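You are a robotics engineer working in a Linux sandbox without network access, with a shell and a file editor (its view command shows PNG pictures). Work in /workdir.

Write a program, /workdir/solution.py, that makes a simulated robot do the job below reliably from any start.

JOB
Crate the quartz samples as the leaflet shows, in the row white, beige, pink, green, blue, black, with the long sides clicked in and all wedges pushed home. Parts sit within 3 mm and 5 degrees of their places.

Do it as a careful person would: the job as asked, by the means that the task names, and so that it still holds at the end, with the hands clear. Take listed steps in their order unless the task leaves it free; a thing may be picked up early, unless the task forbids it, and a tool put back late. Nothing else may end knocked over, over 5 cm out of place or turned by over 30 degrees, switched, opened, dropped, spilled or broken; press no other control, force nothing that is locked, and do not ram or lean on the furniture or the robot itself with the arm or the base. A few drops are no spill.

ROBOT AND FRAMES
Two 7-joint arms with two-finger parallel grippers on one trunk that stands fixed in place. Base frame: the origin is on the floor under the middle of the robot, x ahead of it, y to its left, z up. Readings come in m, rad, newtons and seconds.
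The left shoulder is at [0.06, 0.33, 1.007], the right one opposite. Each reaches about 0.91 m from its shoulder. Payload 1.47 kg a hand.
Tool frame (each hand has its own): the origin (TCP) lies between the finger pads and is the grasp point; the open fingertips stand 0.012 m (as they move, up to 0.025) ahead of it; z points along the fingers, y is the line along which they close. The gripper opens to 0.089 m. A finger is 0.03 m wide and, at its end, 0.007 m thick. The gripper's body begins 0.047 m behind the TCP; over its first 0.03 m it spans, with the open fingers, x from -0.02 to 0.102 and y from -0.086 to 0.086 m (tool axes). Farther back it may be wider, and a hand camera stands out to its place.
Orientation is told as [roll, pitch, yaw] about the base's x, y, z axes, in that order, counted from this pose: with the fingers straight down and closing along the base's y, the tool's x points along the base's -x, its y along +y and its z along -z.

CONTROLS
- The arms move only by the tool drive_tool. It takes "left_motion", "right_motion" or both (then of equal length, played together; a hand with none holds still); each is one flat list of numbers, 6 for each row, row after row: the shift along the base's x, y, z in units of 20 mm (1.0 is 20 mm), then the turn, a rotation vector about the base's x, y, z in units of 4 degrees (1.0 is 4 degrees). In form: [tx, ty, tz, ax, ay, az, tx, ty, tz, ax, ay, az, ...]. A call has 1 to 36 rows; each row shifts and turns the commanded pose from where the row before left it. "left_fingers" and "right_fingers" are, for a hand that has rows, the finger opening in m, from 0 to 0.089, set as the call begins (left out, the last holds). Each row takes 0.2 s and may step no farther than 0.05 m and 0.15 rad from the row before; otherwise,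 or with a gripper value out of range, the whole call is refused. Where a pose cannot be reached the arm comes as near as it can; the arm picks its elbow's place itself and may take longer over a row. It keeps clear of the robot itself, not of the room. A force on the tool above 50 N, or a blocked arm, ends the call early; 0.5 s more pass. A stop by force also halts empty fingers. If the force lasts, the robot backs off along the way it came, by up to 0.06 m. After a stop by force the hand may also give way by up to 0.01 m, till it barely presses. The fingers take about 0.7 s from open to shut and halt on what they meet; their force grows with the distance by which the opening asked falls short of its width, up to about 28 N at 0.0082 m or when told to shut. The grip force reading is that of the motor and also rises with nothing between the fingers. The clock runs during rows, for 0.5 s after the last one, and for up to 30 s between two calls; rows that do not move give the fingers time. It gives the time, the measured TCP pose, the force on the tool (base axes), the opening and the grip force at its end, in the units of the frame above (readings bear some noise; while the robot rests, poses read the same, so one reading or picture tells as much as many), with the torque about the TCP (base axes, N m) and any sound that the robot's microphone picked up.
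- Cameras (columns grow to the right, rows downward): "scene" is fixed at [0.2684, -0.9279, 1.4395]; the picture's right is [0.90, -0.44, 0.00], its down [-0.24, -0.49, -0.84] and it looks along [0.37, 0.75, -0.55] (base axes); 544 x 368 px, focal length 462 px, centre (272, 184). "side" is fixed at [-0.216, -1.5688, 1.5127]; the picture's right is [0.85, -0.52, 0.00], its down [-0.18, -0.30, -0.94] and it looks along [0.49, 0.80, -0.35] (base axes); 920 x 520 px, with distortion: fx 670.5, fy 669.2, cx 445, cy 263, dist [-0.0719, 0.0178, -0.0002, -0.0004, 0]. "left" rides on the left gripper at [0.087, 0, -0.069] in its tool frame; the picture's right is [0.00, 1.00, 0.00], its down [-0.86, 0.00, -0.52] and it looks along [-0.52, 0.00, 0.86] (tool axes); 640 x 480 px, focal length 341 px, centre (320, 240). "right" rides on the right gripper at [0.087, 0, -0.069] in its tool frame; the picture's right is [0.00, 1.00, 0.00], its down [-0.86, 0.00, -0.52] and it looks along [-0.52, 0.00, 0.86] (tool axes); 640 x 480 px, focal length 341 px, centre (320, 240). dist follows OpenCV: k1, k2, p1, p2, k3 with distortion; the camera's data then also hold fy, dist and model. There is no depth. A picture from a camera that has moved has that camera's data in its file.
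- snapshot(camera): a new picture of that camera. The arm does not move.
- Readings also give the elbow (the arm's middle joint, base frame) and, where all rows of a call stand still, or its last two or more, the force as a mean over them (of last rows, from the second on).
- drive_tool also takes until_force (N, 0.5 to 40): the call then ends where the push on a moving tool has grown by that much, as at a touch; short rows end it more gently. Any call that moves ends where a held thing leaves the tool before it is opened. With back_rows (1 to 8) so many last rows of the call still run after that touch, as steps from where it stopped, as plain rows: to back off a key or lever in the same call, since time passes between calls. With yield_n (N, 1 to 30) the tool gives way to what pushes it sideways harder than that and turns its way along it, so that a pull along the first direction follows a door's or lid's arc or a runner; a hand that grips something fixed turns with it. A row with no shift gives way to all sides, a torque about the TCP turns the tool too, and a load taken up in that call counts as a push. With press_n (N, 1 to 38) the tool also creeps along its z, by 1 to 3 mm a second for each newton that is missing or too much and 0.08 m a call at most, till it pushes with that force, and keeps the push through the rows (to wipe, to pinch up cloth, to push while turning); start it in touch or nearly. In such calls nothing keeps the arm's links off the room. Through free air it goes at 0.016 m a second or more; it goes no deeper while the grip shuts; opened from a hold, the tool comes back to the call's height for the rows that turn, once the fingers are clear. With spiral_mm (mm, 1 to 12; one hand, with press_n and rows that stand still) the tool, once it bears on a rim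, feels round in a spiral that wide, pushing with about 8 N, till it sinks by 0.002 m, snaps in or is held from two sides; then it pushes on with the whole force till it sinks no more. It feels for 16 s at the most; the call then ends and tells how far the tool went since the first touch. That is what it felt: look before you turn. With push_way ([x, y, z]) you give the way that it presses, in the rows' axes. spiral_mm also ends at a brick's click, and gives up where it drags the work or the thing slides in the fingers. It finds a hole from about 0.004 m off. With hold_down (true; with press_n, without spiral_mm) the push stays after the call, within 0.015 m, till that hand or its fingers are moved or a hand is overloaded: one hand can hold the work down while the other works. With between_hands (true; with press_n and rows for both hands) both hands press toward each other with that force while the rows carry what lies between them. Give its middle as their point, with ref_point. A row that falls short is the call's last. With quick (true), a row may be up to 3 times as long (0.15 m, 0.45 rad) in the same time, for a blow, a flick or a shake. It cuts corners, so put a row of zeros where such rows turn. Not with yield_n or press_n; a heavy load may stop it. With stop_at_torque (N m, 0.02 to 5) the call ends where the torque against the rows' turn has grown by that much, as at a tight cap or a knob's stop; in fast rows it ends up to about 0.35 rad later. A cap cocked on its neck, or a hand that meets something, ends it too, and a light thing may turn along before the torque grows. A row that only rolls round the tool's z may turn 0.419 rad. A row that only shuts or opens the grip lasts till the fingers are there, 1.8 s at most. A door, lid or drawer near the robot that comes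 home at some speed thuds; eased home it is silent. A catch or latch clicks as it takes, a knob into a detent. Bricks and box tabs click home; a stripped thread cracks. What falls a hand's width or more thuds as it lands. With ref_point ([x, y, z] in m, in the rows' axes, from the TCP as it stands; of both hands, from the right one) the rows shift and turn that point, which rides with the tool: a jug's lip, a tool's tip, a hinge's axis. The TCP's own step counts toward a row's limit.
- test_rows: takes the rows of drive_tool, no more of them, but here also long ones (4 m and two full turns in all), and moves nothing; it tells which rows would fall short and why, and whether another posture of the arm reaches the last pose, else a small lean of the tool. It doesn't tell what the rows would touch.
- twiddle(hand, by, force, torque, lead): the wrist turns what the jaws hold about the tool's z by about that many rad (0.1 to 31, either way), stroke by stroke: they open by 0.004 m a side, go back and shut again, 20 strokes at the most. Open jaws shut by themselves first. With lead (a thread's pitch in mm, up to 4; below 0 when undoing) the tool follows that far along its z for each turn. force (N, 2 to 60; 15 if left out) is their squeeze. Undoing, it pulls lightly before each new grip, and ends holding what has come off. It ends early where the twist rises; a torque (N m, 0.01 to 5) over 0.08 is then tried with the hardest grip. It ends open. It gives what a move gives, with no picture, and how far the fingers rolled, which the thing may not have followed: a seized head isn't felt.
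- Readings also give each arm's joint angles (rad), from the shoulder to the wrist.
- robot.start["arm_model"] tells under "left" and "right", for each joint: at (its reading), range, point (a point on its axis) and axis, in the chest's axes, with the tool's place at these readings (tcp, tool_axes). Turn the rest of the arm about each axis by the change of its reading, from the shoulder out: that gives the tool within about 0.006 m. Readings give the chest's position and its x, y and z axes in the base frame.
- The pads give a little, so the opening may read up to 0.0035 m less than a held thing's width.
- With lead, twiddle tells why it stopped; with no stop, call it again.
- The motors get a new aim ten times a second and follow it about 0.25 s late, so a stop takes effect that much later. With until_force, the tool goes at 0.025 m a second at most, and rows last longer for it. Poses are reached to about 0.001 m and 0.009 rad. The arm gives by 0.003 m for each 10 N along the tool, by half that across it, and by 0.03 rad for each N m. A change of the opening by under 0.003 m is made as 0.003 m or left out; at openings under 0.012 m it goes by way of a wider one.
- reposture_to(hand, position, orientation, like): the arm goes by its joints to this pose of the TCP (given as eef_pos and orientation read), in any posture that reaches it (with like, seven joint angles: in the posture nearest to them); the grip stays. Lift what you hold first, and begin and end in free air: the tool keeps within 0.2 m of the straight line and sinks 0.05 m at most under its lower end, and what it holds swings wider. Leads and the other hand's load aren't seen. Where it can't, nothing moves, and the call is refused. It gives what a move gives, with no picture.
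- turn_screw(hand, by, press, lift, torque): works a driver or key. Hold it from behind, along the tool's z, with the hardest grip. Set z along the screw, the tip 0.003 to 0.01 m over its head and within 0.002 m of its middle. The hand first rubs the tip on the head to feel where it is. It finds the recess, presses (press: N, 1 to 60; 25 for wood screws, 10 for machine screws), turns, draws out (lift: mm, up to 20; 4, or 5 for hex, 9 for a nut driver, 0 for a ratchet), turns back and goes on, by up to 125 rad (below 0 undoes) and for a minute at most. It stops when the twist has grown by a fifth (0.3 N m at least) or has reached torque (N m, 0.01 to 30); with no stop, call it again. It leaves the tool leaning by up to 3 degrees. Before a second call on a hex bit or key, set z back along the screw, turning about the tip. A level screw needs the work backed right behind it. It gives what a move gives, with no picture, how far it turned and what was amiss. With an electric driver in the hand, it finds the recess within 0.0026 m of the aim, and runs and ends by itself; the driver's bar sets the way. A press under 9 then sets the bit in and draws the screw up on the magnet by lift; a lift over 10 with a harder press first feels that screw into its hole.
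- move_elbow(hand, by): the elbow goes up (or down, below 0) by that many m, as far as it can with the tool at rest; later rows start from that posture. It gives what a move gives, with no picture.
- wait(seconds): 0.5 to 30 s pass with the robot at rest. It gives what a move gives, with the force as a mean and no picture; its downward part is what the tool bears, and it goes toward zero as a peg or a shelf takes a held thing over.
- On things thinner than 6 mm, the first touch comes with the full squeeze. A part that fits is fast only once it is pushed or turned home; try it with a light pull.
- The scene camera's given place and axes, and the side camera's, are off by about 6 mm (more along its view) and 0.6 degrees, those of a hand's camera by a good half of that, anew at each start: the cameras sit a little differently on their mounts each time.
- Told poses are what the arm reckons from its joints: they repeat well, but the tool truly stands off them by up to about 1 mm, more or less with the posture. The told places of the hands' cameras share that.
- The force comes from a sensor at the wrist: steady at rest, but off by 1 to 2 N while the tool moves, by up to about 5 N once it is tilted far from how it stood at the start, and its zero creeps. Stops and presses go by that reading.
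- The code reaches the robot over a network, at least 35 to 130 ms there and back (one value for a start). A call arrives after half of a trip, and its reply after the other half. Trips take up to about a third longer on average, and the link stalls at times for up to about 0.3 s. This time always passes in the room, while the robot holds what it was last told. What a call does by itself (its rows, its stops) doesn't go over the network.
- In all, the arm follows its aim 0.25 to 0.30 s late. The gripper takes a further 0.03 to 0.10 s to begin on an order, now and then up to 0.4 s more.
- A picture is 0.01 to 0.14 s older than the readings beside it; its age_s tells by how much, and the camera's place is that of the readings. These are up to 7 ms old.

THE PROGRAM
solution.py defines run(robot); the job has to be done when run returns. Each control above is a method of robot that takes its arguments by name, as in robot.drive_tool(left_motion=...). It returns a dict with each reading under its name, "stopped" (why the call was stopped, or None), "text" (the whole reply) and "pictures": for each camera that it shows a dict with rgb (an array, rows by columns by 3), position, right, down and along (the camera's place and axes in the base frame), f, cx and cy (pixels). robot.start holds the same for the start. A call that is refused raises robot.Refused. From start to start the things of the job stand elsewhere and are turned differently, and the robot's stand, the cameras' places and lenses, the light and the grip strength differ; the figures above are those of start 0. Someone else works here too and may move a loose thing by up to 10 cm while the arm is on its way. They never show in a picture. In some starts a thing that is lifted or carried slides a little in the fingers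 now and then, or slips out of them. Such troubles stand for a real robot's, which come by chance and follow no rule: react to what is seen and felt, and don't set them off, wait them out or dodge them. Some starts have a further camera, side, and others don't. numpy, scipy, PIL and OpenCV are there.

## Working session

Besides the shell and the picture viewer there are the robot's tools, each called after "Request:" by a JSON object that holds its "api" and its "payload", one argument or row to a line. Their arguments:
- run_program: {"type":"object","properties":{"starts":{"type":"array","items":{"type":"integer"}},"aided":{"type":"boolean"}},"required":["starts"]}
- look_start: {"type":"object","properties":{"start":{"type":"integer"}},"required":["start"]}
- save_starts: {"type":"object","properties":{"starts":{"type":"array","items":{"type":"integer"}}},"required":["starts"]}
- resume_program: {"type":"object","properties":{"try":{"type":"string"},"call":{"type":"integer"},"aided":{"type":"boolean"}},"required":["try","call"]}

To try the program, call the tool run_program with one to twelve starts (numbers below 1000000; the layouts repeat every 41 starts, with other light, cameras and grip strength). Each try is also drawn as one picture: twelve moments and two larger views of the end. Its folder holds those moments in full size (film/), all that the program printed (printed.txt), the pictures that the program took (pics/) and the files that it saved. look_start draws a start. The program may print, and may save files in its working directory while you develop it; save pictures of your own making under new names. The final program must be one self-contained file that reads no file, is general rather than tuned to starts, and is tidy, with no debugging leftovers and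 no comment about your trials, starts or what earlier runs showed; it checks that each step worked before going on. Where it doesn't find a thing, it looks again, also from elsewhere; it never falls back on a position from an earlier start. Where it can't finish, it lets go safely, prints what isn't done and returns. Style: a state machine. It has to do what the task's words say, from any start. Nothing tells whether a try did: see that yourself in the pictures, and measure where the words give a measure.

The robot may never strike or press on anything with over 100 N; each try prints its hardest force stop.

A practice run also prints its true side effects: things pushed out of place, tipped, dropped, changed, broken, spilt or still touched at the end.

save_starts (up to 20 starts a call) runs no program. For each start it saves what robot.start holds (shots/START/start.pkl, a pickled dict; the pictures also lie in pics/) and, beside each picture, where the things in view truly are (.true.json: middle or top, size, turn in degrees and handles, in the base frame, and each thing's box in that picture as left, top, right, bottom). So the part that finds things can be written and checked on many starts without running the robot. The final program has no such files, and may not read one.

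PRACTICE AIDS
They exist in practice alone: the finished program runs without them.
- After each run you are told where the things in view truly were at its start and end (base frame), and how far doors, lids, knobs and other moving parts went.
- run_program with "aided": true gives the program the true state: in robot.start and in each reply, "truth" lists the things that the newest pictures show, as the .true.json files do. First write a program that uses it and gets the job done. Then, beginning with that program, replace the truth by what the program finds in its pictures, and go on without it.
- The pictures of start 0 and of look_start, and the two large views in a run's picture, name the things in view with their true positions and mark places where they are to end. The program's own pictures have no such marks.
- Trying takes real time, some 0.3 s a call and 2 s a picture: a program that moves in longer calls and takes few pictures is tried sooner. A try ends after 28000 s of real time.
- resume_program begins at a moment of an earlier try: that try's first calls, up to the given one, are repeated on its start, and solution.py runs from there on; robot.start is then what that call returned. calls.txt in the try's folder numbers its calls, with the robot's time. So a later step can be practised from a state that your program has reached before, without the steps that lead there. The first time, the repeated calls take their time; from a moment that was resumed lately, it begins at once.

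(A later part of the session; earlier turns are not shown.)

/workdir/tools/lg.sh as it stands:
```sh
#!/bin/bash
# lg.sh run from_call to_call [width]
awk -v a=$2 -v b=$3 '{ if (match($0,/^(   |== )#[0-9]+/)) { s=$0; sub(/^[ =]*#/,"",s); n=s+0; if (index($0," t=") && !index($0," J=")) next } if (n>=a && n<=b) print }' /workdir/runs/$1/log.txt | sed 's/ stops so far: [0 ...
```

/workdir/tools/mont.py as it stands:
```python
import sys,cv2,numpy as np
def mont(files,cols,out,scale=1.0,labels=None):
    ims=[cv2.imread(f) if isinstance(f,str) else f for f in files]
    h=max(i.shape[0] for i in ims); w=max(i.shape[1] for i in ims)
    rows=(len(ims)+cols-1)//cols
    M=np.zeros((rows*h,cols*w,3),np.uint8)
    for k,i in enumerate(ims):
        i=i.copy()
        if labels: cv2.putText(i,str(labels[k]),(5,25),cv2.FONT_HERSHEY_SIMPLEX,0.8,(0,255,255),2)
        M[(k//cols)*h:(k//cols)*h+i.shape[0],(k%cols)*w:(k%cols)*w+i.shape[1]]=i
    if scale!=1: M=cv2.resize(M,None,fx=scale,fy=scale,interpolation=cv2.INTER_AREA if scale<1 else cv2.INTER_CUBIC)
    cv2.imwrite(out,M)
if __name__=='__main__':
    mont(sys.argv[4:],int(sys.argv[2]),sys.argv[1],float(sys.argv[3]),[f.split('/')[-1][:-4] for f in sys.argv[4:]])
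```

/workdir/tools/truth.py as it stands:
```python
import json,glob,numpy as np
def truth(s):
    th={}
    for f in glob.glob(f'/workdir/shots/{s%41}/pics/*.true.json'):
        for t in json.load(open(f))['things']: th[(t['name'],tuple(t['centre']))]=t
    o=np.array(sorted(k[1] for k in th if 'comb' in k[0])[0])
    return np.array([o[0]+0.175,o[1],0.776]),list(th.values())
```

```bash
cd /workdir; sed -n 1,290p src/h_job.py
```

```text
# --------------------------------------------------------------------------
# Moving about and looking
# --------------------------------------------------------------------------

class Trouble(Exception):
    """A step did not work."""


class Worker:
    """Both arms, their cameras, and the scene that they move in."""

    def __init__(self, robot):
        self.robot = robot
        self.arms = [Arm(robot, "left"), Arm(robot, "right")]
        self.scene = None

    def other(self, arm):
        return self.arms[self.arms[0] is arm]

    def picture(self, arm, data):
        blinds = [finger_boxes(arm.width).grown(2 * MM).at(arm.pose), self.other(arm).boxes()]
        return Picture(data, arm, Boxes.joined(blinds))

    def look(self, arm):
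        picture = self.picture(arm, self.robot.snapshot(camera=arm.name)["pictures"][arm.name])
        arm.agree_with(picture)
        return picture

    def obstacles(self, arm):
        return Boxes.joined([self.scene.obstacles(arm.held), self.other(arm).boxes().grown(0.02)])

    def route(self, arm, goal, width, rounds=400):
        hand = [hand_boxes(round(width, 3))] + ([arm.held.kind.shape.boxes.at(inverse(arm.grasp))] if arm.held else [])
        return Router(arm, Boxes.joined(hand), self.obstacles(arm), arm.pose, goal).find(rounds)

    def travel(self, arm, goal, fingers=None):
        """Go to a pose; the fingers narrow before the hand leaves, and widen when it has arrived."""
        arm.raise_elbow()
        narrow = fingers is not None and fingers < arm.width - 3 * MM
        poses = self.route(arm, goal, fingers if narrow else arm.width)
        if poses is None:
            raise Trouble("there is no free way")
        if not arm.follow([arm.pose] * 2 * narrow + poses, rest=1, fingers=fingers if narrow else None):
            raise Trouble(f"stopped on the way: {arm.stopped}")
        arm.fell_short = not arm.is_at(goal, 6 * MM)
        if arm.fell_short:
            raise Trouble("the arm fell short")
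        if fingers is not None and fingers > arm.width + 2 * MM:
            arm.rest(2, fingers=fingers)

    def straighten(self, arm):
        """Rise clear of things and take up the easy posture again."""
        arm.fell_short = False
        arm.nudge(np.r_[0.04 * unit(arm.shoulder - arm.pose[:3, 3])[:2], max(1.1 - arm.pose[2, 3], 0)], pace=0.015)
        arm.reposture(shifted(arm.parking, 0.08 * UP))

    def park(self, arm):
        if not arm.is_at(arm.parking, 0.03):
            self.travel(arm, arm.parking)
        if arm.is_twisted():
            arm.reposture(arm.parking)

    def take_turn(self, arm):
        """Get the other arm out of the way, and this one into a good posture."""
        self.park(self.other(arm))
        if arm.is_twisted():
            self.park(arm)

    def views(self, arm, target, distances):
        """Free tool poses from which the arm's camera sees a target, the steepest and easiest first."""
        obstacles, solids = self.obstacles(arm), self.scene.solids().grown(-2 * MM)
        views = [view for view in viewpoints(arm, target, distances)
                 if arm.boxes(view, hand_boxes(WIDE_OPEN)).clearance(obstacles) > 0.012]
        return sorted(views, key=lambda view: slope_of_view(view, target) + 0.3 * abs(arm.roll(view))
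                      + solids.hide((view @ CAMERA_IN_TOOL)[:3, 3], target[None], 0.02)[0])

    def look_at(self, target, distances, count=1, arm=None):
        """Pictures of a target from as different sides as the nearer arm can manage."""
        arm = arm or min(self.arms, key=lambda arm: np.linalg.norm(arm.shoulder - target))
        self.take_turn(arm)
        views = self.views(arm, target, distances)
        views = views[:1] + [view for view in views[1:] if slope_of_view(view, target) < 42 * DEG]
        chosen = views[:1]
        for _ in range(min(count, len(views)) - 1):
            chosen.append(max(views, key=lambda view: min(np.linalg.norm(view[:3, :3] - c[:3, :3]) for c in chosen)))
        pictures = []
        for view in sorted(chosen, key=lambda view: arm.roll(view) * np.sign(-arm.roll(arm.pose))):
            self.travel(arm, view, WIDE_OPEN)
            pictures.append(self.look(arm))
        return pictures

    def look_across(self, holder):
        """A picture, face on, of what one hand holds, by the other hand; none if that can't get there."""
        arm, part = self.other(holder), holder.held
        points, screens = apply(part.pose, part.kind.shape.points), Boxes.joined([self.scene.solids(part), holder.boxes()])

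        def worth(view):
            eye = (view @ CAMERA_IN_TOOL)[:3, 3]
            facing = min(abs(unit(eye - part.middle) @ part.pose[:3, 1]), 0.8)
            return facing * np.mean(~screens.hide(eye, points)) / np.linalg.norm(eye - part.middle) ** 0.5

        for view in sorted(self.views(arm, part.middle, (0.22, 0.28, 0.35)), key=worth, reverse=True)[:6]:
            if self.route(arm, view, arm.width, 30):
                self.travel(arm, view, WIDE_OPEN)
                picture = self.look(arm)
                self.park(arm)
                return [picture]
        return []

    def move_crate(self, pose):
        self.scene.move_crate(pose)

    def follow_crate(self, pictures):
        """Bring the crate's pose up to date; tell whether the pictures leave it without doubt."""
        fit = self.scene.fit_crate(pictures)
        self.debug("crate", pictures, None, self.scene.crate, fit)  # DEV
        if fit.count > 60 and fit.share > 0.42:
            self.move_crate(fit.pose)
        return fit.count <= 60 or fit.share > 0.42

    def line_up(self, picture):
        """Take out the small difference between the hands' cameras, so that a picture agrees on where the crate is."""
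        fit = self.scene.fit_crate([picture])
        self.debug("crate across", [picture], None, self.scene.crate, fit)  # DEV
        if fit.count > 60 and fit.share > 0.42:
            if distance_between(fit.pose, self.scene.crate) < 3.5 * MM:
                picture.told = self.scene.crate @ inverse(fit.pose) @ picture.told
            else:
                self.move_crate(fit.pose)

    def refit(self, part, pictures, slack, spans=(10, 6, 4, 2.5, 1.5, 1.5), pivot=None):
        fit = fit_edges(part.kind.shape, part.pose, pictures, self.scene.solids(part), slack, spans, pivot)
        self.debug("part", pictures, part, part.pose, fit)  # DEV
        return fit

    def debug(self, *args):  # DEV
        pass  # DEV


# --------------------------------------------------------------------------
# The job, as a state machine: each state does its step and returns the next state
# --------------------------------------------------------------------------

SURVEY = [((-70, 160), (140, 130), (120, 430), (-70, 450)), ((-70, -140), (150, -130), (20, -430))]
WHOLE_BENCH = (0, 0, 0.34, 0.64)
TRIES = 6                  # for each seat
PECKS = [(0, 0), (0, 0.7), (0, -0.7), (1, 0), (-1, 0), (0.8, 0.8), (-0.8, -0.8), (0.8, -0.8), (-0.8, 0.8)]


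class Job(Worker):
    def __init__(self, robot):
        super().__init__(robot)
        self.seats = leaflet_steps()
        self.plan = None
        self.pictures = []
        self.last_seen = None      # where to begin a search
        self.surveys = 0

    def waiting(self):
        return [seat for seat in self.seats if not seat.part]

    def run(self, state=None):
        state = state or self.get_ready
        while state:
            try:
                state = state()
            except (Trouble, self.robot.Refused) as trouble:
                print(f"Trouble in {state.__name__}: {trouble}")
                print("   ^", self.robot.n)  # DEV
                seat = (self.waiting() or self.seats[-1:])[0]
                seat.tries += 1
                seat.failed_grips += [self.plan.grip] if self.plan else []
                state = self.recover if seat.tries < TRIES else self.give_up if seat.tries == TRIES else None
        undone = ", ".join(map(str, self.waiting()))
        print(f"Not done: {undone}." if undone else "The samples are crated.")

    # ---- getting to know the bench

    def get_ready(self):
        """Find the base in the first pictures, or else from above the bench."""
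        station = find_base([self.picture(arm, self.robot.start["pictures"][arm.name]) for arm in self.arms])
        for arm in self.arms:
            arm.reposture(arm.parking)
        near, _, right, left, top = BASE_REGION
        for y in (0, left / 2, right / 2):
            if station is None:
                self.scene = Scene(frame((near + 0.25, y, top)), np.eye(4), [])
                station = find_base(self.look_at(self.scene.at(50, 0, 0), (0.36, 0.42), 2))
        self.scene = None if station is None else Scene(station, station, [])
        if not self.scene:
            raise Trouble("the base doesn't show")
        return self.calibrate

    def calibrate(self):
        """Find how each camera sits on its mount, and make both arms agree on where the base is."""
        scene, stations, self.pictures = self.scene, [], []
        for arm, spots in zip(self.arms, SURVEY):
            pictures = self.look_at(scene.at(0, 0, 0), (0.23, 0.29), 5, arm)
            stations.append(calibrate(arm, pictures, scene.station, Boxes.of([])))
            if stations[-1] is None:
                raise Trouble("the base doesn't show well enough")
            scene.station = scene.crate = stations[0]
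            shift = stations[0][:3, 3] - stations[-1][:3, 3] - arm.bias
            arm.bias = arm.bias + shift
            arm.shift_readings(shift)
            for x, y in spots:
                pictures += self.look_at(scene.at(x, y, BENCH_Z), (0.36, 0.42), 1, arm)
            self.pictures += pictures
        return self.survey

    def survey(self):
        scene, pictures = self.scene, self.pictures
        scene.leaflet = find_leaflet(pictures, scene.station)
        find_missing(scene, pictures, scene.region(*WHOLE_BENCH))
        scene.surveyed, self.pictures = True, []
        return self.search if any(map(scene.missing, KIT)) else self.clear_the_way

    def clear_the_way(self):
        """Bring nearer now what would be out of reach, or hemmed in, once the crate stands."""
        for kind in FETCHING_HOLDS:
            later = self.scene.foreseen(self.seats, kind)
            seats = [seat for seat in self.seats if seat.kind is kind]
            parts = [part for part in self.scene.parts if part.kind is kind]
            plans = [plan for plan in match_up(later, self.arms, parts, seats) if plan.cost < AWKWARD]
            parts = [part for part in parts if all(plan.part is not part for plan in plans)]
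            for part, seat in zip(parts, [seat for seat in seats if all(plan.seat is not seat for plan in plans)]):
                self.plan = None if part.fetched else plan_fetching(self.scene, later, self.arms, part, seat)
                if self.plan:
                    return self.approach
        return self.choose

    # ---- one part after the other

    def go_on(self):
        return self.choose if self.seats[0].part else self.clear_the_way

    def choose(self):
        """Plan the leaflet's next step."""
        waiting = self.waiting()
        if not waiting:
            return self.inspect
        seats = [seat for seat in waiting if (seat.kind, seat.colour) == (waiting[0].kind, waiting[0].colour)]
        parts = [part for part in self.scene.parts if not part.seated and seats[0].takes(part)]
        if not parts:
            return self.search
        plans = match_up(self.scene, self.arms, parts, seats)
        if plans:
            self.plan = plans[0]
            return self.approach
        for part in parts:
            self.plan = plan_fetching(self.scene, self.scene, self.arms, part, seats[0])
            if self.plan:
                return self.approach
        raise Trouble(f"no way to bring the {seats[0]} to its place")

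    def approach(self):
        """Bring the hand close to the part, and see exactly where it is."""
        plan = self.plan
        arm, part = plan.arm, plan.part
        self.take_turn(arm)
        self.travel(arm, shifted(plan.pick, plan.run_up), plan.opening)
        pictures = [self.look(arm)]
        fit = self.refit(part, pictures, slack_of(part, 4, 4))
        if part.sunk and fit.share < 0.6:
            fit = fit_along(part.kind.shape, part.pose, pictures, self.scene.solids(part), slack_of(part, 3, 3))
        if not fit.is_sure(0.45 if part.sunk or part.kind is LID else 0.65) and (fit.share < 0.4 or not part.sought):
            self.lose(part)
            raise Trouble(f"the {part.kind.name} isn't seen where it was")
        part.pose, part.sought = fit.pose, False
        return self.grip

    def grip(self):
        plan = self.plan
        arm, part, pick = plan.arm, plan.part, plan.pick
        start = shifted(pick, plan.run_up)
        self.last_seen = part.middle
        arm.follow([start, shifted(pick, 0.03 * unit(plan.run_up))], pace=0.015)
        if not arm.follow([pick], pace=0.005, until_force=4):
            if not arm.is_at(pick, 3.5 * MM):
                arm.follow([start], pace=0.01)
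                raise Trouble(f"the fingers met something on their way to the {part.kind.name}")
            arm.nudge(MM * UP)
        arm.rest(3, fingers=0)
        if not -4 * MM < arm.width - plan.grip.width < max(2 * MM, plan.grip.span - plan.grip.width):
            arm.rest(3, fingers=plan.opening)
            arm.follow([start], pace=0.01)
            raise Trouble(f"the fingers didn't shut on the {part.kind.name}")
        miss = offset_from(pick, arm.pose)
        arm.held, arm.snapped = part, False
```

```bash
cd /workdir; sed -n 290,545p src/h_job.py
```

```text
        arm.held, arm.snapped = part, False
        arm.grasp = plan.grip.pose @ frame(miss[:3] * (1, 0, 1), miss[3:] * (0, 1, 0))
        lift = lift_of(part, plan.grip)
        plan.origin, part.sunk, self.last_seen = replace(part), 0, None
        if not arm.nudge(lift, pace=0.008):
            raise Trouble(f"stopped while lifting: {arm.stopped}")
        return self.carry

    def move_crate(self, pose):
        if self.plan and self.plan.seat:
            change = pose @ inverse(self.scene.crate)
            self.plan.goal, self.plan.entry = change @ self.plan.goal, change[:3, :3] @ self.plan.entry
        super().move_crate(pose)

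    def see_hold(self, in_doubt=False):
        """Look where the crate is and how the part sits in the hand.

        A hand's own camera sees its part edge on; if that may have slid, the other hand has a look.
        """
        arm, part = self.plan.arm, self.plan.part
        self.check_hold(arm)
        pictures = [self.look(arm)]
        part.pose = arm.pose @ inverse(arm.grasp)
        self.follow_crate(pictures)

        def fits(margin):
            kept, slid = fit_in_hand(part.kind.shape, part.pose, arm.grasp, pictures, self.scene.solids(part))
            apart = distance_between(kept.pose @ arm.grasp, slid.pose @ arm.grasp)
            return (slid, True) if apart > margin and slid.share > kept.share + 0.06 else (kept, False)

        fit, has_slid = fits(1.8 * MM)
        in_doubt = in_doubt or globals().get("ALWAYS")  # DEV
        if in_doubt or has_slid or fit.share < 0.4:
            pictures = self.look_across(arm) + pictures
            if len(pictures) == 1:
                return
            self.line_up(pictures[0])
            fit, has_slid = fits(1.3 * MM)
            print("   SLID" if has_slid else "      kept", self.robot.n, self.plan.seat)  # DEV
        self.debug("part", pictures, part, part.pose, fit)  # DEV
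        if fit.share > 0.4:
            part.pose, arm.grasp = fit.pose, inverse(fit.pose) @ arm.pose

    def carry(self):
        """Bring the part before its place."""
        plan = self.plan
        self.travel(plan.arm, shifted(plan.goal, plan.entry) @ plan.arm.grasp)
        if not plan.seat:
            return self.put_down
        self.see_hold()
        if np.linalg.norm(step_between(plan.part.pose, shifted(plan.goal, plan.entry))[0]) > 15 * MM:
            return self.carry
        return self.push_in if plan.part.kind is WEDGE else self.lower

    def hold_at(self, along, across, height):
        """The tool's pose with the held part so many mm off its place."""
        return self.plan.goal @ spot(along, across, height) @ self.plan.arm.grasp

    def off_place(self):
        """By how many mm the held part is off its place: along, across and above it."""
        arm = self.plan.arm
        self.check_hold(arm)
        print("   at", np.round(offset_from(self.plan.goal, arm.pose @ inverse(arm.grasp)) / np.repeat([MM, DEG], 3), 1))  # DEV
        return offset_from(self.plan.goal, arm.pose @ inverse(arm.grasp))[:3] / MM

    def sink(self, enough):
        """Lower the part to within so many mm of its place; where it bears on a rim, lift it and try a little aside."""
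        arm, rim = self.plan.arm, self.plan.entry[2] / MM - HOVER
        arm.follow([self.hold_at(0, 0, rim + 9)], pace=0.004, until_force=6)
        for aside in PECKS:
            arm.follow([self.hold_at(*aside, rim + 6), self.hold_at(*aside, rim + 3)], pace=0.004)
            arm.follow([self.hold_at(*aside, rim + 2), self.hold_at(*aside, -4)], pace=0.004, until_force=6)
            if self.off_place()[2] > enough and aside in PECKS[::6]:
                self.see_hold(in_doubt=True)
            height = self.off_place()[2]
            if height <= enough:
                return
            print("peck", self.robot.n, self.plan.seat, round(height, 1))  # DEV
            rim = min(rim, height)
        raise Trouble(f"the {arm.held.kind.name} doesn't go in")

    def put_down(self):
        """Set the part down on the bench, or back in its stand."""
        plan = self.plan
        part, depth = plan.part, plan.entry[2] / MM - HOVER
        self.sink(12)
        self.let_go(plan.arm, plan.grip.span + 0.01)
        part.pose, part.sunk, part.fetched = shifted(plan.goal, (part.pose - plan.goal)[:3, 3] * (1, 1, 0)), round(depth), True
        fit = self.refit(part, [self.look(plan.arm)], slack_of(part, 8, 15))
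        if fit.share > 0.4:
            part.pose = fit.pose
        return self.go_on()

    def lower(self):
        self.sink(4)
        return self.click_in if self.plan.part.kind is SIDE else self.release

    def click_in(self):
        """Press a long side down harder and harder, till it is heard to snap in."""
        arm = self.plan.arm
        for force in (16, 24, 31, 38, 38):
            if not arm.snapped:
                arm.rest(6, press_n=force, yield_n=2, push_way=[0, 0, -1])
                self.off_place()  # DEV
        arm.rest(4, press_n=2, yield_n=2, push_way=[0, 0, -1])
        if not arm.snapped:
            raise Trouble(f"the {self.plan.seat} doesn't click in")
        return self.release

    def push_in(self):
        """Slide a wedge through its lug till its head meets the lug; more would only shove the crate."""
        arm = self.plan.arm
        for _ in range(3):
            arm.follow([self.hold_at(-WEDGE.sunk_in - 3, 0, 2.5)], pace=0.005)
            for along, height, pace in ((-18, 0.8, 0.003), (-4, 0.2, 0.003), (3.5, 0, 0.001)):
                if not arm.follow([self.hold_at(along, 0, height)], pace=pace, until_force=6):
                    break
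            if abs(self.off_place()[0]) > 1.5:
                self.see_hold(in_doubt=True)
            if self.off_place()[0] > -1.5:
                return self.release
            self.withdraw()
        raise Trouble(f"the {self.plan.seat} doesn't go home")

    def let_go(self, arm, opening):
        """Open the fingers and back away from the part."""
        part = arm.held
        part.pose, arm.held = arm.pose @ inverse(arm.grasp), None
        arm.rest(3, fingers=opening)
        way = way_out(arm, arm.pose, opening, self.scene.obstacles(part))[0]
        arm.nudge(0.03 * UP if way is None else way, pace=0.012, rest=1)

    def release(self):
        plan = self.plan
        self.let_go(plan.arm, plan.grip.width + 0.006)
        plan.part.pose, plan.part.seated, plan.seat.part = plan.goal, True, plan.part
        return self.check

    def sits_well(self, part, pictures):
        fit = self.refit(part, pictures, (3, 1, 1, 1, 1, 2), (8, 5, 3, 2, 1.5, 1.5))
        middle = frame(part.kind.shape.middle)
        miss = offset_from(part.pose @ middle, fit.pose @ middle)
        return fit.is_sure(0.4) and np.linalg.norm(miss[:3]) < 2.3 * MM and np.linalg.norm(miss[3:]) < 4 * DEG

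    def check(self):
        """See that the part sits in its place, from above as well if the first picture leaves a doubt."""
        arm, seat = self.plan.arm, self.plan.seat
        pictures = [self.look(arm)]
        if not (self.follow_crate(pictures) and self.sits_well(seat.part, pictures)):
            print("second look", self.robot.n, seat)  # DEV
            pictures = self.look_at(seat.part.middle, (0.22, 0.28), 2, arm)
            self.follow_crate(pictures)
            if seat.kind is not SIDE and not self.sits_well(seat.part, pictures):
                self.unseat(seat, pictures)
        self.surveys = 0
        return self.choose

    def inspect(self):
        """Look over the wedges once more, and take the hands away."""
        pictures = self.look_at(self.scene.at(0, 0, 113), (0.22, 0.28), 3)
        self.follow_crate(pictures)
        for seat in self.seats:
            if seat.kind is WEDGE and not self.sits_well(seat.part, pictures):
                self.unseat(seat, pictures)
        for arm in self.arms:
            self.park(arm)

    # ---- when things go wrong

    def check_hold(self, arm):
        if arm.width < self.plan.grip.width - 4 * MM:
            raise Trouble(f"the {arm.held.kind.name} has left the fingers")

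    def lose(self, part):
        self.scene.parts.remove(part)
        self.last_seen = part.middle

    def unseat(self, seat, pictures):
        """Find where a part that is off its place sits, so that it can be taken up again."""
        part, seat.part = seat.part, None
        fit = fit_along(part.kind.shape, part.pose, pictures, self.scene.solids(part), (3, 2, 3, 2, 2, 4))
        part.pose, part.seated, part.sunk = fit.pose, False, part.kind.sunk_in
        if not fit.is_sure():
            self.lose(part)
        raise Trouble(f"the {seat} isn't in its place")

    def search(self):
        """Look for what has gone astray: round where it was last seen, else all over the bench."""
        scene, last_seen, self.last_seen = self.scene, self.last_seen, None
        if last_seen is not None:
            x, y, _ = apply(inverse(scene.station), last_seen) / MM
            pictures, region = self.look_at(scene.at(x, y, BENCH_Z), (0.3, 0.36), 3), scene.region(x, y, 0.2, 0.2)
        else:
            self.surveys += 1
            if self.surveys > 3:
                return self.give_up
            pictures = [picture for arm, spots in zip(self.arms, SURVEY) for x, y in spots
                        for picture in self.look_at(scene.at(x, y, BENCH_Z), (0.36, 0.42), self.surveys, arm)]
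            region = scene.region(*WHOLE_BENCH)
        self.follow_crate(pictures)
        forget_moved(scene, pictures)
        known = list(scene.parts)
        find_missing(scene, pictures, region)
        for part in scene.parts:
            part.sought = part.sought or part not in known
        return self.go_on()

    def recover(self):
        """Get the hands free, so that the step can be tried anew."""
        if not (self.scene and self.scene.surveyed):
            return self.calibrate if self.scene else self.get_ready
        for arm in self.arms:
            if arm.held and arm.width < self.plan.grip.width - 4 * MM:
                arm.held.pose = arm.pose @ inverse(arm.grasp)
                self.lose(arm.held)
                arm.held = None
                arm.nudge(0.04 * UP, pace=0.012)
            if arm.held:
                self.withdraw()
            if arm.fell_short:
                self.straighten(arm)
            if arm.held:
                return self.put_back
        return self.go_on() if self.last_seen is None else self.search

    def withdraw(self):
        """Draw the held part out of its seat, if it is there."""
        plan = self.plan
        miss = (plan.arm.pose @ inverse(plan.arm.grasp) - plan.goal)[:3, 3]
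        if np.linalg.norm(miss) < np.linalg.norm(plan.entry):
            plan.arm.nudge(plan.entry - miss @ unit(plan.entry) * unit(plan.entry), pace=0.008)

    def put_back(self):
        """Return the part to where it was taken from."""
        plan = self.plan
        self.plan = replace(plan, seat=None, goal=plan.origin.pose, entry=(plan.origin.sunk + HOVER) * MM * UP)
        if plan.seat:
            self.see_hold(in_doubt=True)
        return self.carry

    def give_up(self):
        """Put back what a hand still holds, and take the hands away."""
        if self.plan and self.plan.arm.held:
            self.withdraw()
            self.put_back()()
            self.put_down()
        for arm in self.arms if self.scene else ():
            self.park(arm)


def run(robot):
    Job(robot).run()
```

```bash
cd /workdir; tools/lg.sh 022_start38 203 233 200; ls runs/022_start38/ | head -80 | tr '\n' ' '; cat tools/t2.py tools/lib.py
```

```text
   #204 t=431 r29  [ 634.3 -125.2 1016. ] F=[0.4, 0.0, -0.5] w=88.8  T=[-0.01, 0.04, -0.01] J=[  23   17   -5   91    2   61 -145]
   fit crate [-0.2 -0.4  0.  -0.  -0.   0.2] share 0.68 n 439 doubt [0.1 0.1 0.3 0.  0.  0.1] crate-station [-0.5 -0.1  0.   0.1]
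   fit part [-2.  -0.7 -0.2 -0.7  0.1  0.3] share 0.73 n 117 doubt [0.3 0.2 0.5 0.3 0.5 0.2]
-- choose 205
== #205 far long side: left tilt40 lean0 tw0 x-8 z127 open33 cost5.1
   #206 t=438 r30  [ 551.4 -559.6 1070.4] F=[0.2, 0.1, -0.3] w=88.8  T=[-0.01, 0.02, -0.01] J=[  2  12 -32  87   8  80  -8]
   #207 t=443 l21 fingers=0.033 [602.9 325.  918.9] F=[-0.5, 0.0, -0.1] w=32.8  T=[0.0, -0.06, -0.01] J=[ -1   3  -1 142 -17  -5  15]
   fit part [ 0.4  0.1  0.3 -0.  -0.   0. ] share 0.73 n 170 doubt [0.1 0.2 0.2 0.2 0.  0.1]
-- grip 208
   #209 t=445 l4  [622.7 325.5 896.3] F=[-0.7, 0.0, -0.2] w=32.8  T=[0.02, -0.08, 0.0] J=[  5  10  -7 138 -18  -8  17]
   #210 t=447 l7 force=4 [642.6 325.  873.2] F=[-0.4, 0.1, 0.3] w=32.8  T=[0.01, -0.1, -0.02] J=[  4  16  -7 134 -17 -11  17]
   #211 t=449 l3 fingers=0.0 [642.4 325.3 873. ] F=[-1.2, 0.3, -0.2] w=9.2  T=[0.03, -0.08, 0.0] J=[  4  16  -7 134 -17 -11  17]
   #212 t=450 l4  [642.6 325.9 901.6] F=[-0.5, -0.2, -1.9] w=9.2  T=[0.03, -0.09, 0.0] J=[ -2  12  -1 134 -18  -6  16]
-- carry 212
   #213 t=459 l36  [732.  -23.2 920.7] F=[-1.4, 0.2, -0.7] w=8.8  T=[0.05, -0.14, 0.12] J=[-148  -60  146   49   71   75  -94]
   #214 t=460 l3  [727.9 -22.6 914.4] F=[-1.6, 0.7, -1.1] w=8.8  T=[-0.01, -0.18, 0.14] J=[-148  -60  146   49   71   77  -93]
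   fit crate [ 0.7  0.3  0.  -0.   0.  -0.2] share 0.66 n 180 doubt [0.2 0.1 0.3 0.  0.  0.1] crate-station [ 0.2  0.2  0.  -0.1]
   fit hand 1 0.63 84 slid 0.7 81 [ 1.6 -0.2 -5.3 -1.4] 
   #216 t=461.8 move_elbow pos=[ 551.1 -559.7 1070.5] right J=[  2  12 -32  87   8  80  -8] None
   #217 t=469 r31  [567.5 -29.5 974.1] F=[1.7, -0.2, -1.2] w=88.8  T=[0.0, 0.02, 0.0] J=[ 26   5   9 124 -87  28 -23]
   #219 t=476 r31  [ 550.7 -558.4 1072.9] F=[0.1, 0.3, -0.5] w=88.8  T=[-0.05, 0.01, -0.01] J=[  2  12 -31  87   8  80  -7]
   fit crate across [-0.1 -0.4  0.1 -0.  -0.  -0.1] share 0.73 n 198 doubt [0.2 0.1 0.2 0.  0.  0.1] crate-station [ 0.1 -0.1  0.1 -0.1]
   fit hand 2 0.64 403 slid 0.66 403 [-0.5 -0.  -0.4 -0. ] ACROSS
      kept 219 far long side
   fit part [-0.4 -0.  -0.2  0.  -0.   0.1] share 0.64 n 403 doubt [0.1 0.1 0.1 0.1 0.1 0.1]
-- lower 219
   #220 t=477 l1 force=6 [729.2 -22.5 912.4] F=[-1.6, 0.0, -1.1] w=8.8  T=[0.06, -0.17, 0.14] J=[-148  -60  146   49   71   76  -94]
   #221 t=478 l2  [729.4 -22.2 905.2] F=[-1.7, 0.4, -0.8] w=8.8  T=[0.05, -0.19, 0.17] J=[-148  -61  146   50   72   76  -94]
   #222 t=480 l6 force=6 [728.7 -22.4 893.6] F=[-1.6, 0.7, 0.7] w=8.8 row 6 : FORCE T=[-0.09, -0.2, 0.12] J=[-148  -62  146   50   72   75  -95]
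   at [ 0.1 -0.3  1.8 -0.1 -0.  -0. ]
   at [ 0.1 -0.3  1.8 -0.1 -0.  -0. ]
-- click_in 222
   #223 t=482 l6 n=16 n=2 way=[ 0  0 -1] [728.6 -22.  892.3] F=[-3.3, 1.9, 13.6] w=9.2 heard: snap T=[0.11, 0.0, 0.19] J=[-147  -61  145   51   73   75  -96]
   at [-0.1  0.5  0.5  0.3 -0.1 -0. ]
   #224 t=484 l4 n=2 n=2 way=[ 0  0 -1] [728.6 -22.  892.3] F=[1.3, -0.9, 1.4] w=8.8  T=[-0.06, -0.27, 0.13] J=[-147  -61  145   51   73   75  -96]
-- release 224
   #225 t=485 l3 fingers=0.015 [727.7 -21.6 891.2] F=[-1.6, 0.3, 0.2] w=15.2  T=[0.01, -0.18, 0.15] J=[-147  -61  145   51   72   75  -95]
   #226 t=487 l7  [727.5  16.3 936.9] F=[-1.4, 0.1, 0.6] w=15.2  T=[0.05, -0.16, 0.13] J=[-149  -56  143   53   71   80  -96]
-- check 226
   fit crate [-0.2 -0.1  0.2 -0.  -0.  -0.1] share 0.58 n 343 doubt [0.1 0.1 0.2 0.  0.  0. ] crate-station [ 0.1  0.2  0.2 -0.2]
   fit part [ 0.2  0.5 -0.   0.2 -0.1 -0. ] share 0.69 n 165 doubt [0.2 0.2 0.4 0.2 0.2 0.1]
-- choose 227
== #227 near long side: left tilt16 lean0 tw0 x6 z127 open33 cost0.7
   #228 t=488.6 move_elbow pos=[727.8  15.8 938. ] left J=[-153  -54  153   53   63   77  -94] None
   #229 t=495 l28  [ 550.2  562.4 1069.1] F=[0.2, 0.1, 0.0] w=15.2  T=[0.0, 0.04, 0.0] J=[-146  -32   97   86   34   87  -25]
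   #230 t=498.2 reposture_to pos=[ 550.   561.5 1069.5] left J=[-21  10  -6  88   2  79  -4] None
   #231 t=501 l10  [639.1 370.  930.7] F=[0.0, 0.0, -0.3] w=15.2  T=[0.02, -0.01, 0.0] J=[ -9  13   5 112   1  39  -5]
   #232 t=502 l2 fingers=0.033 [639.  370.1 930.8] F=[-0.1, -0.1, -0.3] w=33.2  T=[0.02, -0.01, 0.0] J=[ -9  13   5 112   1  39  -5]
   fit part [-1.4 -1.1 -0.1  0.2  0.  -0.8] share 0.21 n 188 doubt [0.4 0.3 0.7 0.3 0.  0.1]
Trouble in approach: the long side isn't seen where it was
   ^ 233
-- recover 233
-- search 233
calls.txt film film.png log.txt ov_041.jpg ov_052.jpg ov_055.jpg ov_066.jpg ov_072.jpg ov_078.jpg ov_084.jpg ov_087.jpg ov_093.jpg ov_099.jpg ov_102.jpg ov_108.jpg ov_114.jpg ov_117.jpg ov_127.jpg ov_133.jpg ov_136.jpg ov_142.jpg ov_148.jpg ov_151.jpg ov_160.jpg ov_166.jpg ov_169.jpg ov_175.jpg ov_181.jpg ov_184.jpg ov_194.jpg ov_200.jpg ov_205.jpg ov_208.jpg ov_219.jpg ov_227.jpg ov_233.jpg pics printed.txt solution.py states.pkl exec(open('/workdir/tools/lib.py').read())
def desc(pl):
    g=pl.grip; z=g.pose[:3,2]
    return f"{pl.arm.name[0]} tilt{np.degrees(np.arctan2(z[0],-z[2])):.0f} lean{np.degrees(np.arcsin(z[1])):.0f} tw{yaw_of(g.nudge)/DEG:.0f} x{g.pose[0,3]*1000:.0f} c{pl.cost:.1f}"
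for s in map(int,sys.argv[1:]):
    sc=true_scene(s); R=robot_of(s); arms=[Arm(R,n) for n in('left','right')]; out=[]; t=time.time(); seats=leaflet_steps()
    for kind in (BATTEN,LID,WEDGE):
        later=sc.foreseen(seats,kind); parts=[p for p in sc.parts if p.kind is kind]; ss=[x for x in seats if x.kind is kind]
        plans=match_up(later,arms,parts,ss)
        out.append(kind.name+' '+' '.join(f'{p.cost:.1f}' for p in plans))
        free=[x for x in ss if x not in [p.seat for p in plans]]
        for p,seat in zip([p for p in parts if p not in [q.part for q in plans]],free):
            t1=time.time(); pl=plan_fetching(sc,later,arms,p,seat)
            r=min(np.linalg.norm((p.middle-a.shoulder)[:2]) for a in arms)
            out.append(f"\n      FETCH {np.round((p.middle-sc.station[:3,3])[:2]*1000)} yaw{yaw_of(p.pose)/DEG:.0f} r={r:.3f} "+(desc(pl)+f' to {np.round((pl.goal[:3,3]-sc.station[:3,3])[:2]*1000)} {yaw_of(pl.goal)/DEG:.0f}' if pl else 'NONE')+f' {time.time()-t1:.0f}s\n     ')
            if pl: p.pose=pl.goal
    print(s,sc.station[:2,3],*out,f'{time.time()-t:.0f}s',flush=True)
import glob,json,pickle,sys,time
src=''.join(open(f).read() for f in sorted(glob.glob('/workdir/src/[a-x]_*.py')))
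exec(compile(src,'core','exec'))
sys.path.insert(0,'/workdir/tools')
from truth import truth
from mont import mont
np.set_printoptions(precision=4,suppress=True,linewidth=160)
class FakeArm:
    def __init__(s): s.mount=np.eye(4); s.bias=np.zeros(3)
CAM_IN_TOOL=np.eye(4); CAM_IN_TOOL[:3,:3]=Rotation.from_matrix(np.array([[0,1,0],[-0.855,0,-0.519],[-0.519,0,0.855]]).T).as_matrix(); CAM_IN_TOOL[:3,3]=[0.087,0,-0.069]
def load(path,arm=None,width=0.089):
    path=path.replace('.png','')
    d=json.load(open(path+'.json')); d['rgb']=cv2.imread(path+'.png')[...,::-1].copy()
    p=Picture(d,arm or FakeArm(),Boxes.of([]))
    p.blinds=finger_boxes(width).grown(0.003).at(p.told@inverse(CAM_IN_TOOL)); return p
def draw(pic,items,obst=None,k=2):
    im=cv2.resize(np.ascontiguousarray(pic.rgb[...,::-1]),None,fx=k,fy=k,interpolation=cv2.INTER_CUBIC)
    for it in items:
        shape,pose=it[:2]; col=it[2] if len(it)>2 else (0,255,0)
        idx=visible_edges(pic,shape,pose,obst or Boxes.of([]))
        if len(idx):
            px,n=edge_lines(pic,shape,pose,idx)
            for p,nn in zip(px,n):
                t=np.array([nn[1],-nn[0]])*1.5; a=((p+0.5)*k-0.5+t)*16; b=((p+0.5)*k-0.5-t)*16
                cv2.line(im,tuple(a.astype(int)),tuple(b.astype(int)),col,1,cv2.LINE_AA,4)
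    return im
def robot_of(s):
    class R: start=pickle.load(open(f'/workdir/shots/{s}/start.pkl','rb'))
    return R
def part_from_truth(t):
    c=np.array(t['centre']); n=t['name']; yaw=t['yaw']*DEG
    if 'wedge' in n:
        p=frame(c,(0,0,yaw+np.pi/2))@frame((-0.015,0,-0.010)); return Part(WEDGE,p)
    if 'batten' in n: return Part(BATTEN,frame(c,(0,0,yaw))@frame((0,0,-0.0075)))
    if 'lid' in n: return Part(LID,frame(c,(0,0,yaw))@frame((0,0,-0.0135)))
def true_scene(s):
    P,th=truth(s); sc=Scene(frame(P),frame(P),[],None,True)
    for k,st in((COMB,COMB_STANDS),(SIDE,SIDE_STANDS),(END,END_STANDS)): sc.parts+=[Part(k,sc.station@x,sunk=22) for x in st]
    sc.parts+=[Part(SAMPLE,sc.station@x,c,22) for x,c in zip(SAMPLE_STANDS,'beige green black white blue pink'.split())]
    for t in th:
        p=part_from_truth(t)
        if p: p.pose[2,3]=0.74; sc.parts.append(p)
    return sc
def survey_of(run):
    s=int(run.split('start')[1]); cal=pickle.load(open(f'/workdir/runs/{run}/cal.pkl','rb'))
    arms={}
    for n in cal:
        a=FakeArm(); a.mount=cal[n][0]; a.bias=cal['left'][1][:3,3]-cal[n][1][:3,3]; arms[n]=a
    pics=[load(f,arms[f.split('_')[-1][:-4]]) for f in sorted(glob.glob(f'/workdir/runs/{run}/pics/*_left.png')+glob.glob(f'/workdir/runs/{run}/pics/*_right.png')) if '/000_' not in f]
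    tr=true_scene(s); sc=Scene(cal['left'][1],cal['left'][1],[],None,True)
    for k,st in((COMB,COMB_STANDS),(SIDE,SIDE_STANDS),(END,END_STANDS),(SAMPLE,SAMPLE_STANDS)): sc.parts+=[Part(k,sc.station@x,sunk=22) for x in st]
    return sc,pics,tr
RUNS='007_start8 007_start29 009_start18 009_start12 009_start22 009_start25 009_start33 009_start34 009_start3 010_start36'.split()
```

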